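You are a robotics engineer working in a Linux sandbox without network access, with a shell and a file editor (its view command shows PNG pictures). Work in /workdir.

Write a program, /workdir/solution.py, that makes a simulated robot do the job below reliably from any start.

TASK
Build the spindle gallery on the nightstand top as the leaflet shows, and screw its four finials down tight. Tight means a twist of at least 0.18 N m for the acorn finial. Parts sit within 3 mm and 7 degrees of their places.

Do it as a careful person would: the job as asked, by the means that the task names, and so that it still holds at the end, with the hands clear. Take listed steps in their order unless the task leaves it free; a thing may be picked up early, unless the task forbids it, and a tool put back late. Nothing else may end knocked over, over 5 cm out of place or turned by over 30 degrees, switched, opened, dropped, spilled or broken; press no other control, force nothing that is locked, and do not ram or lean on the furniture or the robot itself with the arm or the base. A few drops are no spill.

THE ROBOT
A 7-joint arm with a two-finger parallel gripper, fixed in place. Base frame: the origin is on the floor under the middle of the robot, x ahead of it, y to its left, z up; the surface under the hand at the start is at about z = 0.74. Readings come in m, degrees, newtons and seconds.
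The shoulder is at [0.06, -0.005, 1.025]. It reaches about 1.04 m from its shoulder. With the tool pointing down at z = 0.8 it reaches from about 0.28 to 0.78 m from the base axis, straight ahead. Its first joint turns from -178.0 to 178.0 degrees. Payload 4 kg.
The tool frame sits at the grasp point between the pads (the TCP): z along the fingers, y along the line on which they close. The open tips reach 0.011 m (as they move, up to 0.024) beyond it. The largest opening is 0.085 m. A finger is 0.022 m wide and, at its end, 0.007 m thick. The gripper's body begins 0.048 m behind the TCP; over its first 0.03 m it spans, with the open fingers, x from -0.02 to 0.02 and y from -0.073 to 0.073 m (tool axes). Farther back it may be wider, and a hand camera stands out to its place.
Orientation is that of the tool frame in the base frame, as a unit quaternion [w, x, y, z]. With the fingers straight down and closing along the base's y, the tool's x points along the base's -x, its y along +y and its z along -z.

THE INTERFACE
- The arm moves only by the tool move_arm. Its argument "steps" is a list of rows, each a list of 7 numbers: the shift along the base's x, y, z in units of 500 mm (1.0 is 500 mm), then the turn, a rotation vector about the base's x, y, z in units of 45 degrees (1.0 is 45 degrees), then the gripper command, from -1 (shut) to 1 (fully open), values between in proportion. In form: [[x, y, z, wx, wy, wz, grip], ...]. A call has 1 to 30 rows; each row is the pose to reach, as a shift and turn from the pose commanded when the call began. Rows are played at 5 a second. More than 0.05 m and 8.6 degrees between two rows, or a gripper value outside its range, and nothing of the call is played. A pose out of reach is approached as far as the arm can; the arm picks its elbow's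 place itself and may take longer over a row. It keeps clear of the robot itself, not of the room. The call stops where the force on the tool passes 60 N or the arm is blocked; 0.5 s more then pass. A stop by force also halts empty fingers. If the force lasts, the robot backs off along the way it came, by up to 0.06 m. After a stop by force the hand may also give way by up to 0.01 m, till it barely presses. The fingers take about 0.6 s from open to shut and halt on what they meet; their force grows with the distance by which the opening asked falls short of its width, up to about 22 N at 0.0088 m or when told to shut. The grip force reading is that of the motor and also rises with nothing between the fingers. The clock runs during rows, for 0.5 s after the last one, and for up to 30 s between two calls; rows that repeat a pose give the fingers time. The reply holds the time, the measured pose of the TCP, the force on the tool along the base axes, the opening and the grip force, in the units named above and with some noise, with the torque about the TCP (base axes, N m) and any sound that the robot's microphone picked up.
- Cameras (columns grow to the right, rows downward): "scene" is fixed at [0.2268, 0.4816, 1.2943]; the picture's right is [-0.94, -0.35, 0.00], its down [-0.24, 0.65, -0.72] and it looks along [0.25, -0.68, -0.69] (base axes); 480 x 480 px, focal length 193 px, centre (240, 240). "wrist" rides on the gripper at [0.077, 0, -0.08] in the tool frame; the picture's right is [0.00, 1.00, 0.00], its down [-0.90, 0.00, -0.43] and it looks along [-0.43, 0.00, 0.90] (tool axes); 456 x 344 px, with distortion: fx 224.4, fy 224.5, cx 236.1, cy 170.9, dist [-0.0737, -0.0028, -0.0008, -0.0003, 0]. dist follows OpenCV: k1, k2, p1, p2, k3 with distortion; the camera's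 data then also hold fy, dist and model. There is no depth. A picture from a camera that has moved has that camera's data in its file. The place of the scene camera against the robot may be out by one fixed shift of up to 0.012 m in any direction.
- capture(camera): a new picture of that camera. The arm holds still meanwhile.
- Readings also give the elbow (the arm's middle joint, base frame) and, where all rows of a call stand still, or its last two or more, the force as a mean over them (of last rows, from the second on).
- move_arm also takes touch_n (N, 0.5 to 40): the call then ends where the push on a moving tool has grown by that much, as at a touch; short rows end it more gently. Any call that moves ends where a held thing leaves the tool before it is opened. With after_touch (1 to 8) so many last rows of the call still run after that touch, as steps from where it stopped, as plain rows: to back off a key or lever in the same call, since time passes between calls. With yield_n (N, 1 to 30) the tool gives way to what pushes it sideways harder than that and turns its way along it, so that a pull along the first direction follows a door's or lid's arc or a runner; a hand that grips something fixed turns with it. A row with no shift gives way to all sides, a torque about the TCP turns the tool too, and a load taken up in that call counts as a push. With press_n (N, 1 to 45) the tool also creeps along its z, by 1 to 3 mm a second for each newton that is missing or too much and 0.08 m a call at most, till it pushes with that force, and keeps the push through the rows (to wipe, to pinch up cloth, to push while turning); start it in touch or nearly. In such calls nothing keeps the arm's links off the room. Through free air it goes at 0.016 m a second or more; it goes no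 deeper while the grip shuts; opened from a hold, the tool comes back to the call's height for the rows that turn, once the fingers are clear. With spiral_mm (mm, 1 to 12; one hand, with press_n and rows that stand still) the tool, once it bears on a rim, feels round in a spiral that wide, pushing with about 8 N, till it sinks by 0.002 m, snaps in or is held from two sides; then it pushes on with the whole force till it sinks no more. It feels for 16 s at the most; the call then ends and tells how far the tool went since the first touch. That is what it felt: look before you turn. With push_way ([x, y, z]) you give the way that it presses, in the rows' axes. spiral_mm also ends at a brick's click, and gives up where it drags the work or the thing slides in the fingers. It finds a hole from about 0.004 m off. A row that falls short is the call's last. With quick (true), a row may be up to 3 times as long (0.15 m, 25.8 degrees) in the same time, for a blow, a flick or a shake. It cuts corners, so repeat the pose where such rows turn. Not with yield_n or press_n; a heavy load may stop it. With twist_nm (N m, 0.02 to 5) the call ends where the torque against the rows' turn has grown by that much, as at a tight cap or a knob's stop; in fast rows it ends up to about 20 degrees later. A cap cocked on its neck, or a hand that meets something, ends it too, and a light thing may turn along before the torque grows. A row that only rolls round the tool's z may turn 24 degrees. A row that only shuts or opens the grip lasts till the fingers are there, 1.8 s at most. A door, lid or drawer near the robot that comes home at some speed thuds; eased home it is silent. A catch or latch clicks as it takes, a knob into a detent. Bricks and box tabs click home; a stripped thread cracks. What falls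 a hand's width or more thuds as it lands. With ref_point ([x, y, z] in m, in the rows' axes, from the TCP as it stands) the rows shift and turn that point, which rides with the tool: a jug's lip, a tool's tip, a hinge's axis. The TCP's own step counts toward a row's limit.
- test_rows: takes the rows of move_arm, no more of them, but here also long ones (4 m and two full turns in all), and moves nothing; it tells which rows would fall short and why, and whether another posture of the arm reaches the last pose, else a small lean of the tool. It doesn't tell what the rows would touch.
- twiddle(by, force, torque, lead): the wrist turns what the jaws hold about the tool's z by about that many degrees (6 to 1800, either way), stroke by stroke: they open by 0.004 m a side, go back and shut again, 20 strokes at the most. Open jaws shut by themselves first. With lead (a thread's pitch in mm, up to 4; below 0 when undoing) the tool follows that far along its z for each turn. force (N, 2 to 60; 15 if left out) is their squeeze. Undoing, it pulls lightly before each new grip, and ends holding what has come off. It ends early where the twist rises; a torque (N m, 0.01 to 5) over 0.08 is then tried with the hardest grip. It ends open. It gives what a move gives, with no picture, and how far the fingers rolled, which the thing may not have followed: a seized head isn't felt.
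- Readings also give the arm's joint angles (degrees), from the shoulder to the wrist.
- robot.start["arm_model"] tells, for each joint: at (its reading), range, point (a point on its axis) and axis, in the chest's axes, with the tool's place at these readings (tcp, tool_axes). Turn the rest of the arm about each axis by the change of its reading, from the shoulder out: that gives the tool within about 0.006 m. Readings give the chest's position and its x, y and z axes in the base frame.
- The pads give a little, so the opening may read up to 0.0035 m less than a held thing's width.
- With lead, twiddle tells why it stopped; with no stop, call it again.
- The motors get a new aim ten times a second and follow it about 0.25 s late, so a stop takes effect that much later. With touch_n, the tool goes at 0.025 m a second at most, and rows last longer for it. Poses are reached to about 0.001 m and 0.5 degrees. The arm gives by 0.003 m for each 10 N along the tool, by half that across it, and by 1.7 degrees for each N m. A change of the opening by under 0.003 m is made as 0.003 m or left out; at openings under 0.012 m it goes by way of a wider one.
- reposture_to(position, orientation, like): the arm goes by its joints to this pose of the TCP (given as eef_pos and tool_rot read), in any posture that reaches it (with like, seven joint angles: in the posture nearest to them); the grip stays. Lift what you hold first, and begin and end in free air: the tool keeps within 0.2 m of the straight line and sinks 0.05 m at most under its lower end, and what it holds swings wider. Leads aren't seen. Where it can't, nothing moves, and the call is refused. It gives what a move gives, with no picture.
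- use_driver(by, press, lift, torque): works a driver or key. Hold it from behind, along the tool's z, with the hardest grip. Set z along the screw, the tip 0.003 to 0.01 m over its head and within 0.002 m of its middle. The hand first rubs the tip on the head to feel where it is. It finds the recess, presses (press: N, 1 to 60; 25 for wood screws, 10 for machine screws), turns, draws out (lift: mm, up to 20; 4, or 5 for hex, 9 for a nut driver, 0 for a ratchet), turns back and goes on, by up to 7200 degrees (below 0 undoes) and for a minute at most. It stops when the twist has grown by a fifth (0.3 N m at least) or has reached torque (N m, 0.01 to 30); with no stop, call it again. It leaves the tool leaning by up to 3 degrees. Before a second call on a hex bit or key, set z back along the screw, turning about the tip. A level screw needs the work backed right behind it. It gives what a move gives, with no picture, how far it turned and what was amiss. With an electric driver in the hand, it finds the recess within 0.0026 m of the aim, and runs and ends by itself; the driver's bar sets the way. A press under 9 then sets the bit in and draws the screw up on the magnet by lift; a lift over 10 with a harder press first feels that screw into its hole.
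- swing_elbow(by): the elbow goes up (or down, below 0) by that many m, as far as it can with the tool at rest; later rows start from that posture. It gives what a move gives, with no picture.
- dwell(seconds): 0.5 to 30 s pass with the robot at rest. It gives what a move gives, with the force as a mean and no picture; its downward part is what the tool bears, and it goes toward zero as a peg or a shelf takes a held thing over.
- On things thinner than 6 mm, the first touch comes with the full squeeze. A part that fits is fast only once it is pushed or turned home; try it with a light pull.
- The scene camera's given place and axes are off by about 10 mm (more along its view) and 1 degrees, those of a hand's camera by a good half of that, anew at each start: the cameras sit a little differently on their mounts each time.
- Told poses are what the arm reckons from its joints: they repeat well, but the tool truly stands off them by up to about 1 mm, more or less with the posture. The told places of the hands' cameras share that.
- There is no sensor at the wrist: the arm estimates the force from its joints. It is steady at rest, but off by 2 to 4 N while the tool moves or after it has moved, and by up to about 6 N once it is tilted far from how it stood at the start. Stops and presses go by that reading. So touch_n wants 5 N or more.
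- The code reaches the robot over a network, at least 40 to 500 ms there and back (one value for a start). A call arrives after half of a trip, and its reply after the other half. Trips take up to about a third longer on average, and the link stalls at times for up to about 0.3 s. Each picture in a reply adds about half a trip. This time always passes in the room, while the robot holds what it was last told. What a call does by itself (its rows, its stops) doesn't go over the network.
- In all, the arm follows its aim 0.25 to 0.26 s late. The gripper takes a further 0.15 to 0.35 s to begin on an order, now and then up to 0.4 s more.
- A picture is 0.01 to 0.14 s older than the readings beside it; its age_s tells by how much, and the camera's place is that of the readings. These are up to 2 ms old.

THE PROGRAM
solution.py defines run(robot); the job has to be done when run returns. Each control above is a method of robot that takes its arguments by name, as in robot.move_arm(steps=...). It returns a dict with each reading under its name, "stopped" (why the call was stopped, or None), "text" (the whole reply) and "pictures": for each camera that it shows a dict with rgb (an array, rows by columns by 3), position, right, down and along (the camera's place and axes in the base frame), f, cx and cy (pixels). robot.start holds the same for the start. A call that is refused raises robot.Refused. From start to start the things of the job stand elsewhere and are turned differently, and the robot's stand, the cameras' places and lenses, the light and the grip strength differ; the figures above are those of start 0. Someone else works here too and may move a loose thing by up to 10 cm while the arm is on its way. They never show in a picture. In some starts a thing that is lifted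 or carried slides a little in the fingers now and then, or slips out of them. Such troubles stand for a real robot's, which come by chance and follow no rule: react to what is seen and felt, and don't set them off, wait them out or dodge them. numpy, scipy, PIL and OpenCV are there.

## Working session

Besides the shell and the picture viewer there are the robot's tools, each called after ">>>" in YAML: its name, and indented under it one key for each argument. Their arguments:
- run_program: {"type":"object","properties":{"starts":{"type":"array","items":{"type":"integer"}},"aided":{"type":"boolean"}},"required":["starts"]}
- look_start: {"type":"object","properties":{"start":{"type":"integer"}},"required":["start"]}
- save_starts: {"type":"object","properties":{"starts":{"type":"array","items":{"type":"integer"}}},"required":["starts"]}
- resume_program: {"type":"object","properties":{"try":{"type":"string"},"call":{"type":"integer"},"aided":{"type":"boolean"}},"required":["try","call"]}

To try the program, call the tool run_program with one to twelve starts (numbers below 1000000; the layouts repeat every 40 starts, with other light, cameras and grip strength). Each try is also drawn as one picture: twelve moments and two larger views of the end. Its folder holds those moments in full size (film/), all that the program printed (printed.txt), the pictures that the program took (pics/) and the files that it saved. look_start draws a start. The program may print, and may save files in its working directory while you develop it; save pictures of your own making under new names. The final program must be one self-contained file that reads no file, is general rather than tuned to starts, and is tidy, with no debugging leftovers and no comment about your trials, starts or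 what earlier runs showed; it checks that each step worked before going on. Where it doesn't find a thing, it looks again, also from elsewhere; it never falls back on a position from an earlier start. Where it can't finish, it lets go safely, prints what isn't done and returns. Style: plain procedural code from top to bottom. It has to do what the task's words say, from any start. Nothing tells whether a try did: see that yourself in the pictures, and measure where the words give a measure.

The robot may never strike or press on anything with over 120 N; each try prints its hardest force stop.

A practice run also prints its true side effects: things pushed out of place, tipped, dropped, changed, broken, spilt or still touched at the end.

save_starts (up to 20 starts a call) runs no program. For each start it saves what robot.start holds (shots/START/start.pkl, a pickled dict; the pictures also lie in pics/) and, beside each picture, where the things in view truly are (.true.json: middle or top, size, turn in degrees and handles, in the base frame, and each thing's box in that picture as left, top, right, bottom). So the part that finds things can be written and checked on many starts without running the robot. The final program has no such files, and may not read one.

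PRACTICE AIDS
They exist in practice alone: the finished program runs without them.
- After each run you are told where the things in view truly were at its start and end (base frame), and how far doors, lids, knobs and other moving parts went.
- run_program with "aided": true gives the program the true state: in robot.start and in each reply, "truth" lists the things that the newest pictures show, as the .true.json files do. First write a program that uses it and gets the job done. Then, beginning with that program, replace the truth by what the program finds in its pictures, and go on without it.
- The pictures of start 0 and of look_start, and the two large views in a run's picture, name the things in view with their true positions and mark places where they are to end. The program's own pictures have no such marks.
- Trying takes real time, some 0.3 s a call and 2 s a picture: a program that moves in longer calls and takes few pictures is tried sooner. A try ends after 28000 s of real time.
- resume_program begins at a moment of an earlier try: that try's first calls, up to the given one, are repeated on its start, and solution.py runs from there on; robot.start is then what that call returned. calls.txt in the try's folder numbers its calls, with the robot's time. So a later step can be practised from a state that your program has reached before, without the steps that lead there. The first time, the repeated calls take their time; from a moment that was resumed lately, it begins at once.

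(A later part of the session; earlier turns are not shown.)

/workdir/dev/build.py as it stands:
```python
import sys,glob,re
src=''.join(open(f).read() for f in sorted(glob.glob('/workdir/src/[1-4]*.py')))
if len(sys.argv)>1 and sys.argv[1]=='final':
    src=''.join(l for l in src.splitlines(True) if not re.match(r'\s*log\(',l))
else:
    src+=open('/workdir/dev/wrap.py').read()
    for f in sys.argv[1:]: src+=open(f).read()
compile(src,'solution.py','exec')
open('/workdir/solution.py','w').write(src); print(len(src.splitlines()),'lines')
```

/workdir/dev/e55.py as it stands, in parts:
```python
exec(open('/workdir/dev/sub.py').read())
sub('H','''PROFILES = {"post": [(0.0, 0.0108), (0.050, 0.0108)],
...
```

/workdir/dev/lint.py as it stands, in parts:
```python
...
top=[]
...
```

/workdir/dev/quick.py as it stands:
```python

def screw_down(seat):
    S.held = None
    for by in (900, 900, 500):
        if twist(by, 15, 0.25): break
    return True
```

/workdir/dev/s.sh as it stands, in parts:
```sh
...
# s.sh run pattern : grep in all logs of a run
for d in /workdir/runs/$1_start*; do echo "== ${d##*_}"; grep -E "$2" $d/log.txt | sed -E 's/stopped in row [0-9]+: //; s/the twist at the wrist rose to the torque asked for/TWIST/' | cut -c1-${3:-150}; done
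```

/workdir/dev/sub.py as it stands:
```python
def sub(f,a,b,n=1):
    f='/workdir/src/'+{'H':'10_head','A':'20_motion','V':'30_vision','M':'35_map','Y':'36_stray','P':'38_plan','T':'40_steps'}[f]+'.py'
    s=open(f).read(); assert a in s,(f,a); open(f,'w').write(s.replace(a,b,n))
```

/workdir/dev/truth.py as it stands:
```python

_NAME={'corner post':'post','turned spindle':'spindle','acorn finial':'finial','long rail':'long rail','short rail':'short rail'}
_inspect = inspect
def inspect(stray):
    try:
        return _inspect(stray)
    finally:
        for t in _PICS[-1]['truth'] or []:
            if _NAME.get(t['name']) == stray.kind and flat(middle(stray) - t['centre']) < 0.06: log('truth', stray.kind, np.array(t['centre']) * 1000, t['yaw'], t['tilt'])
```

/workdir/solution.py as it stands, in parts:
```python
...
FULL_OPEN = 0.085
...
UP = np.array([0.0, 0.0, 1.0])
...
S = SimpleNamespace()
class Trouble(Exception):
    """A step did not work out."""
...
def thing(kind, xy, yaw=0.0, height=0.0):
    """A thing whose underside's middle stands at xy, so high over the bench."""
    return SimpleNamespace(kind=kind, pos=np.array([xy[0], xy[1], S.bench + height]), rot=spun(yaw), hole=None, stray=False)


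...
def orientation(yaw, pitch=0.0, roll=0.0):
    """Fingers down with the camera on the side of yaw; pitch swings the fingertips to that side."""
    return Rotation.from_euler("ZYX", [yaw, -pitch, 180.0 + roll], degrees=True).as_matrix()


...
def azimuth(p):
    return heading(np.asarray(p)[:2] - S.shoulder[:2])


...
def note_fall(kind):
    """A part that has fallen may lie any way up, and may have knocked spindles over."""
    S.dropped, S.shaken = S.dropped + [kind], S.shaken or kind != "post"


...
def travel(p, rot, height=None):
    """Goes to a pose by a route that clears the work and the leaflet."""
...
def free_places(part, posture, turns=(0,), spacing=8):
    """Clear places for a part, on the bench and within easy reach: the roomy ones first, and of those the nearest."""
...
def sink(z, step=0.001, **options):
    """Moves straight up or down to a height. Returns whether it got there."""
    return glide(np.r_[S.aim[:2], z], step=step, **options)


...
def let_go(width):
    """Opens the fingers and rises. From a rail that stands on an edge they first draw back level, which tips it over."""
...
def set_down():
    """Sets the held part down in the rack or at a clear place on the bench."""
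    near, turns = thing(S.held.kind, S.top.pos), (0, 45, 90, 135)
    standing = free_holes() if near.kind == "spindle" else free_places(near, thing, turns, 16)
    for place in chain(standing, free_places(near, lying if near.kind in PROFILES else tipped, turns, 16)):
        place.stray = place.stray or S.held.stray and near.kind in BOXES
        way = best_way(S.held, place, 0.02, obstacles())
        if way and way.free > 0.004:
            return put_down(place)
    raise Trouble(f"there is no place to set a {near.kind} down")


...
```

View /workdir/dev/o.png

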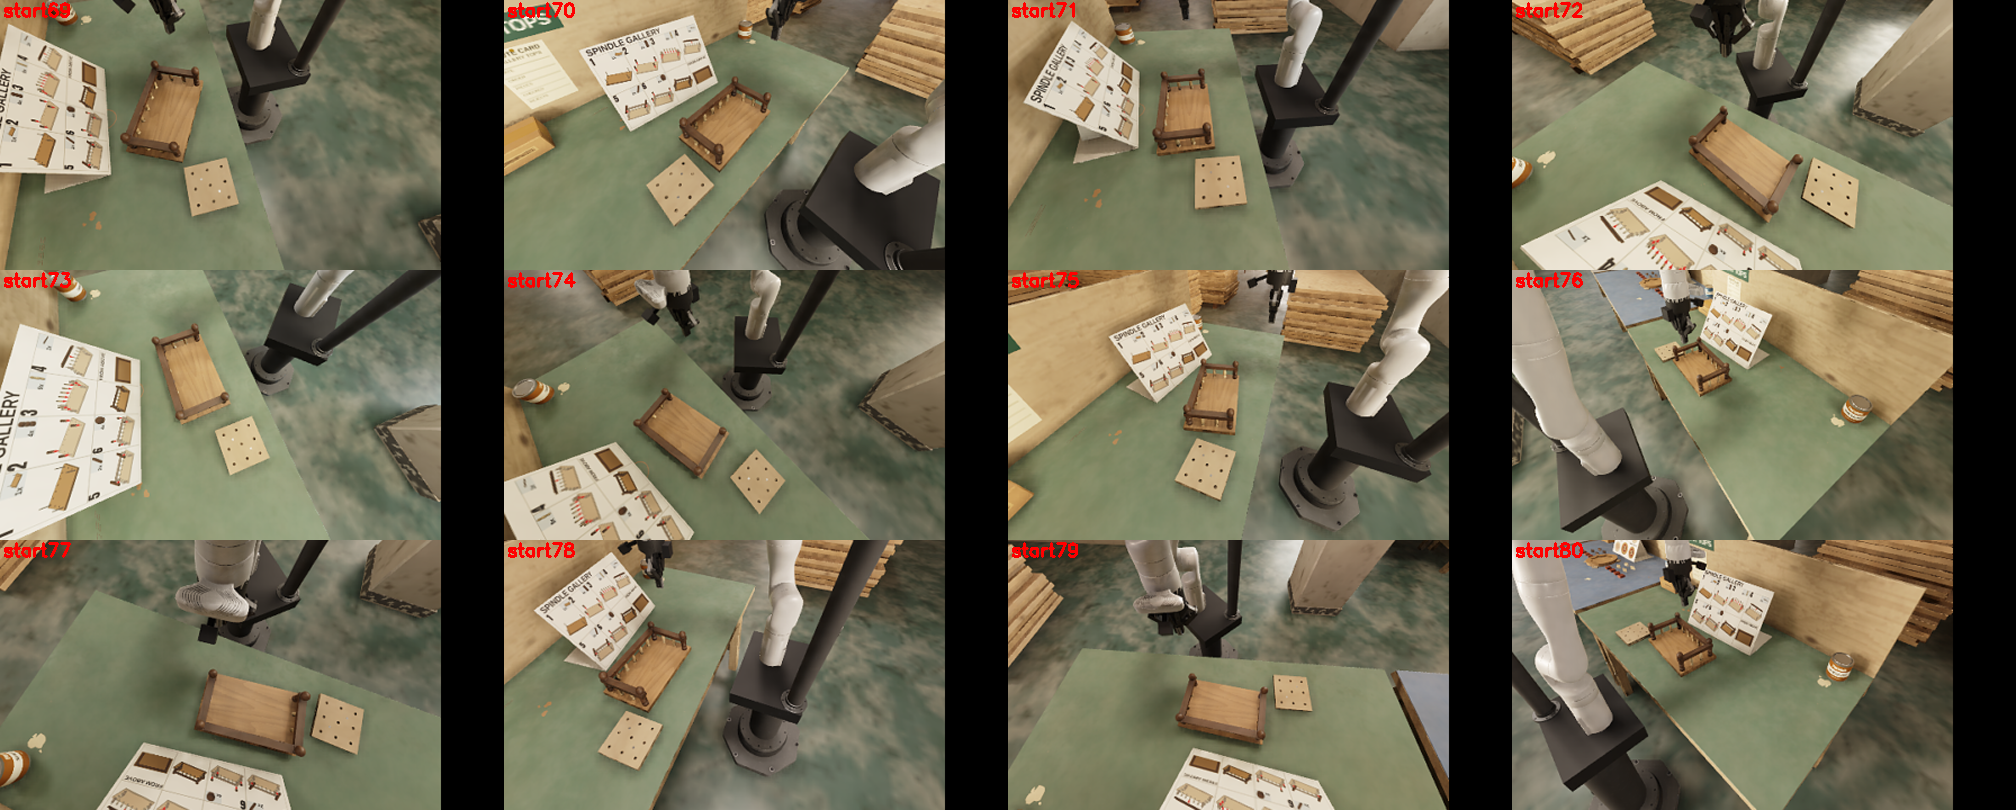

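```bash
cd /workdir; grep -E "twiddle|STEP finial|height" runs/064_start80/log.txt | awk '/STEP finial/{f=1} f' | sed 's/the twist at the wrist rose to the torque asked for/TWIST/' | cut -c1-200; grep -E "twiddle" runs/064_start75/log.txt | sed 's/the twist at the wrist rose to the torque asked for/TWIST/' | cut -c1-200 | head -12
```

```text
[c483 p67] STEP finial (-0.135 0.072) 0 921.7
[c502 p70] twiddle 900 0.25 [576.13 238.57 854.91] None 900.0 6
[c503 p70] twiddle 900 0.25 [576.13 239.37 852.31] None 900.0 6
[c504 p70] twiddle 500 0.25 [575.33 239.27 851.41] TWIST 342.0 4
[c509 p70] twiddle 45 0.25 [576.13 239.27 851.01] TWIST 1 2
[c515 p70] height 0.465 stopped in row 13: TOUCH (0.1 0.4 -0.4)
[c516 p70] STEP finial (0.135 0.072) 0 1161.9
[c538 p73] twiddle 900 0.25 [556.59 -30.03 854.28] None 870.0 6
[c539 p73] twiddle 900 0.25 [556.09 -29.83 851.28] None 900.0 6
[c540 p73] twiddle 500 0.25 [555.49 -30.03 850.08] TWIST 394.0 5
[c542 p73] twiddle 45 0.25 [556.29 -29.93 851.18] TWIST 2 2
[c547 p73] height 0.235 stopped in row 14: TOUCH (0 0.4 1.3)
[c548 p73] STEP finial (-0.135 -0.072) 0 1405.3
[c569 p76] twiddle 900 0.25 [431.75 250.13 849.19] None 900.0 6
[c570 p76] twiddle 900 0.25 [433.05 250.33 848.19] None 710.0 7
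[c571 p76] twiddle 500 0.25 [432.15 250.13 848.69] None 500.0 4
[c575 p76] twiddle 45 0.25 [432.05 250.23 850.39] None 45 2
[c580 p76] twiddle 45 0.23 [431.85 250.13 850.59] None 45 1
[c583 p76] twiddle 45 0.21 [432.85 250.83 851.99] None 45 1
[c585 p76] twiddle 45 0.2 [432.45 250.93 851.19] None 45 1
[c587 p76] twiddle 45 0.2 [432.55 250.83 850.39] None 45 1
[c589 p76] twiddle 45 0.19 [432.55 250.63 850.69] None 45 1
[c590 p76] twiddle 900 0.25 [432.35 250.03 849.49] TWIST 261.0 7
[c592 p76] twiddle 45 0.25 [432.15 250.83 850.79] TWIST 27 2
[c597 p76] twiddle 45 0.23 [432.55 250.63 850.69] None 45 1
[c599 p76] twiddle 45 0.21 [432.75 251.03 851.29] TWIST 2 2
[c604 p76] height 0.543 stopped in row 11: TOUCH (-0.1 -0.1 1.6)
[c605 p76] STEP finial (0.135 -0.072) 0 1801.9
[c621 p79] twiddle 900 0.25 [409.92 -18.52 853.58] None 900.0 6
[c622 p79] twiddle 900 0.25 [408.92 -19.12 851.98] None 770.0 5
[c623 p79] twiddle 500 0.25 [408.82 -18.02 851.28] None 500.0 4
[c626 p79] twiddle 45 0.25 [411.22 -19.82 851.28] TWIST 8 2
[c632 p79] height 0.435 stopped in row 12: TOUCH (0.3 -0.1 -1.4)
[c703 p105] twiddle 900 0.25 [657.97 313.65 852.47] None 900.0 6
[c704 p105] twiddle 900 0.25 [658.17 313.95 850.57] None 730.0 5
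[c705 p105] twiddle 500 0.25 [657.87 313.85 848.77] None 500.0 4
[c710 p105] twiddle 45 0.25 [657.27 312.95 851.47] TWIST 34 2
[c712 p105] twiddle 45 0.23 [657.57 313.25 850.27] TWIST 2 2
[c735 p108] twiddle 900 0.25 [722.09  51.32 854.82] None 850.0 6
[c736 p108] twiddle 900 0.25 [721.89  51.52 853.52] None 720.0 5
[c737 p108] twiddle 500 0.25 [721.29  50.42 852.82] None 500.0 4
[c740 p108] twiddle 45 0.25 [721.49  49.82 851.22] None 45 2
[c742 p108] twiddle 45 0.23 [721.89  51.62 851.12] None 45 1
[c744 p108] twiddle 45 0.21 [722.19  50.52 850.62] TWIST 10 2
[c770 p111] twiddle 900 0.25 [518.03 279.94 853.12] None 900.0 6
```

```bash
cd /workdir; cat > dev/e56.py <<'E'
exec(open('/workdir/dev/sub.py').read())
sub('T','''    """Sets the held part down in the rack or at a clear place on the bench."""''','''    """Sets the held part down in the rack or at a clear place on the bench; if no posture suits, as the upright hand has it."""''')
sub('T','''    raise Trouble(f"there is no place to set a {near.kind} down")
''','''    spot = next(free_places(thing("post", S.top.pos), thing)).pos
    travel(spot + 0.1 * UP, orientation(azimuth(spot)))
    sink(S.bench + 0.024, 0.002, touch_n=6)
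    note_fall(near.kind)
    let_go(FULL_OPEN)
''')
E
python3 dev/e56.py; python3 dev/build.py final; python3 dev/lint.py 130; sed -n 175,290p src/30_vision.py; grep -n "log(" solution.py
```

```text
1747 lines
unused top ['run']
dups []
S only stored set()
            return 0.0, 1.0
        change = np.zeros(3)
        for slack in np.geomspace(reach, max(reach / 4, 0.5), 6):
            miss = (values - rows @ change) * weights
            trust = weights ** 2 / (1 + (miss / slack) ** 2) ** 2
            normal = rows.T @ (rows * trust[:, None]) + np.diag([1e4, 1e4, 1e2])
            change = np.linalg.solve(normal, rows.T @ (values * trust))
        move(part, change, math.degrees(change[2]))
    quality = np.count_nonzero((weights > 0) & (np.abs(miss) < 1.2)) / max(visible, 1)
    return min(quality, 1.0), math.sqrt(np.trace(np.linalg.inv(normal)[:2, :2]))


def dot(pic, point, size, search=0.004, axes=np.eye(3)):
    """The middle of the dark hole with this radius near a point, in the plane through it, or None."""
    cell = size / 8
    half = int((search + 2 * size) / cell)
    x, y = np.meshgrid(np.arange(-half, half + 1) * cell, np.arange(-half, half + 1) * cell)
    places = point + x[..., None] * axes[:, 0] + y[..., None] * axes[:, 1]
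    pixels = project(pic, places)
    light = np.log(sample(pic.rgb, pixels, 1.0)[..., 0] + 6.0)
    inside = np.hypot(*np.mgrid[-16:17, -16:17])
    disc, ring = (inside <= 7).astype(np.float32), ((inside >= 10) & (inside <= 12.5)).astype(np.float32)
    response = cv2.filter2D(light, -1, ring / ring.sum() - disc / disc.sum())
    response[np.hypot(x, y) > search] = 0
    row, col = np.unravel_index(response.argmax(), response.shape)
    if response[row, col] < 0.2:
        return None
    centre = places[row, col]
    spokes = np.array([unit(a) for a in range(0, 360, 15)]) @ axes.T
    steps = np.linspace(0.3, 1.6, 27) * size
    for _ in range(3):
        pixels = project(pic, centre + spokes[:, None] * steps[:, None])
        if not (pixels > 1).all() or not (pixels < np.array(pic.rgb.shape[1::-1]) - 2).all():
            return None
        red = sample(pic.rgb, pixels)[..., 0]
        face, dark = red[:, -4:].mean(axis=1, keepdims=True), red[:, :8].mean(axis=1, keepdims=True)
        good = (face > 1.25 * dark + 2)[:, 0] & (face > 0.7 * np.median(face))[:, 0]
        if good.sum() < 17:
            return None
        rim = steps[0] + ((face - red) / np.maximum(face - dark, 1)).clip(0, 1).sum(axis=1) * (steps[1] - steps[0])
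        design = np.c_[spokes @ axes[:, :2], np.ones(len(spokes))]
        trust = good * 1.0
        for _ in range(3):
            shift = np.linalg.lstsq(design * trust[:, None], rim * trust, rcond=None)[0]
            trust = good / (1 + ((rim - design @ shift) / (0.08 * size)) ** 2)
        centre = centre + axes[:, :2] @ shift[:2]
    return centre if abs(shift[2] / size - 1) < 0.3 and trust.mean() > 0.5 else None


def dark_spots(pic, z):
    """All small dark spots on a bright ground, as places at the level z."""
    red = cv2.GaussianBlur(pic.rgb[..., 0], (0, 0), 0.7)
    around = cv2.morphologyEx(red, cv2.MORPH_CLOSE, cv2.getStructuringElement(cv2.MORPH_ELLIPSE, (17, 17)))
    count, _, stats, centres = cv2.connectedComponentsWithStats(((red < 0.82 * around) & (around > 60)).astype(np.uint8))
    keep = [i for i in range(1, count) if 3 <= stats[i, 4] <= 220 and max(stats[i, 2:4]) < 2 * min(stats[i, 2:4]) + 2]
    return unproject(pic, centres[keep], z) if keep else np.zeros((0, 3))


def spot_top(pic):
    """The nightstand top, from the pattern of its empty holes, or None."""
    spots = dark_spots(pic, S.bench + TOP_FACE)
    gaps = flat(spots[:, None] - spots)
    best, most = None, 7.0
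    for i, j in zip(*np.nonzero(np.abs(gaps - 0.18) < 0.016)):
        scale = gaps[i, j] / 0.18
        top = thing("top", (spots[i] + spots[j]) / 2, heading(spots[j] - spots[i]))
        top.pos = at(top, (0.0, -0.072 * scale))
        misses = flat(at(top, np.array(HOLES) * scale)[:, None] - spots).min(axis=1)
        score = (1 - (misses / 0.012).clip(0, 1) ** 2).sum()
        if score > most:
            best, most = top, score
    return best


def sight_holes(pic, top):
    """Pairs of hole number and pixel for the top's holes in a picture, given its rough place."""
    expected = at(top, HOLES, TOP_FACE)
    spots = dark_spots(pic, expected[0, 2])
    shifts = (spots[:, None] - expected).reshape(-1, 3)
    shifts = shifts[flat(shifts) < 0.03]
    if not len(shifts):
        return []
    votes = (flat(shifts[:, None] - shifts) < 0.007).sum(axis=1)
    shift = np.median(shifts[flat(shifts - shifts[votes.argmax()]) < 0.007], axis=0)
    found = [(i, dot(pic, place + shift, 0.004, 0.008)) for i, place in enumerate(expected)]
    return [(i, project(pic, place)) for i, place in found if place is not None] if votes.max() >= 4 else []


def adjust_mount(sightings, top):
    """Solves for the camera mount's error, the top's place and the bench's height. Returns the error in pixels.

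    The arm's own error shifts a picture as a whole, more so in a leaning posture, so such a shift counts for little.
    """
    def misses(x):
        S.mount, top.pos, top.rot = x[:6], x[6:9], spun(math.degrees(x[9]))
        holes = at(top, HOLES, TOP_FACE)
        errors = [x[:3] * 30, x[3:6] * 20, [(x[8] - 0.74) * 1000]]
        for pic, seen in sightings:
            miss = project(pic, holes[[i for i, _ in seen]]) - [pixel for _, pixel in seen]
            errors.append((miss - (0.7 if pic.tool_rot[2, 2] < -0.99 else 0.9) * miss.mean(axis=0)).ravel())
        return np.concatenate(errors)

    start = np.r_[S.mount, top.pos, math.radians(yaw_of(top))]
    errors = misses(least_squares(misses, start, loss="soft_l1", f_scale=0.4, x_scale=0.01).x)
    S.bench = top.pos[2]
    return np.median(np.abs(errors))


def learn_bench_tint(pics, top):
    ring = [(x, y) for x in np.linspace(-0.18, 0.18, 25) for y in np.linspace(-0.12, 0.12, 17) if abs(x) > 0.17 or abs(y) > 0.11]
    found = []
    for pic in pics:
        pixels = project(pic, at(top, ring))[None]
        found.append(sample(pic.tint, pixels)[sample(blind(pic), pixels, 1.0) == 0])
    found = np.concatenate(found)
    S.bench_tint = np.median(found[found[:, 0] < np.percentile(found[:, 0], 70)], axis=0)
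427:    logs = np.log(cv2.GaussianBlur(pic.rgb, (0, 0), 0.8) + 6.0)
602:    light = np.log(sample(pic.rgb, pixels, 1.0)[..., 0] + 6.0)
```

```bash
cd /workdir; python3 dev/build.py dev/truth.py dev/quick.py dev/slip.py
```

```text
1884 lines
```

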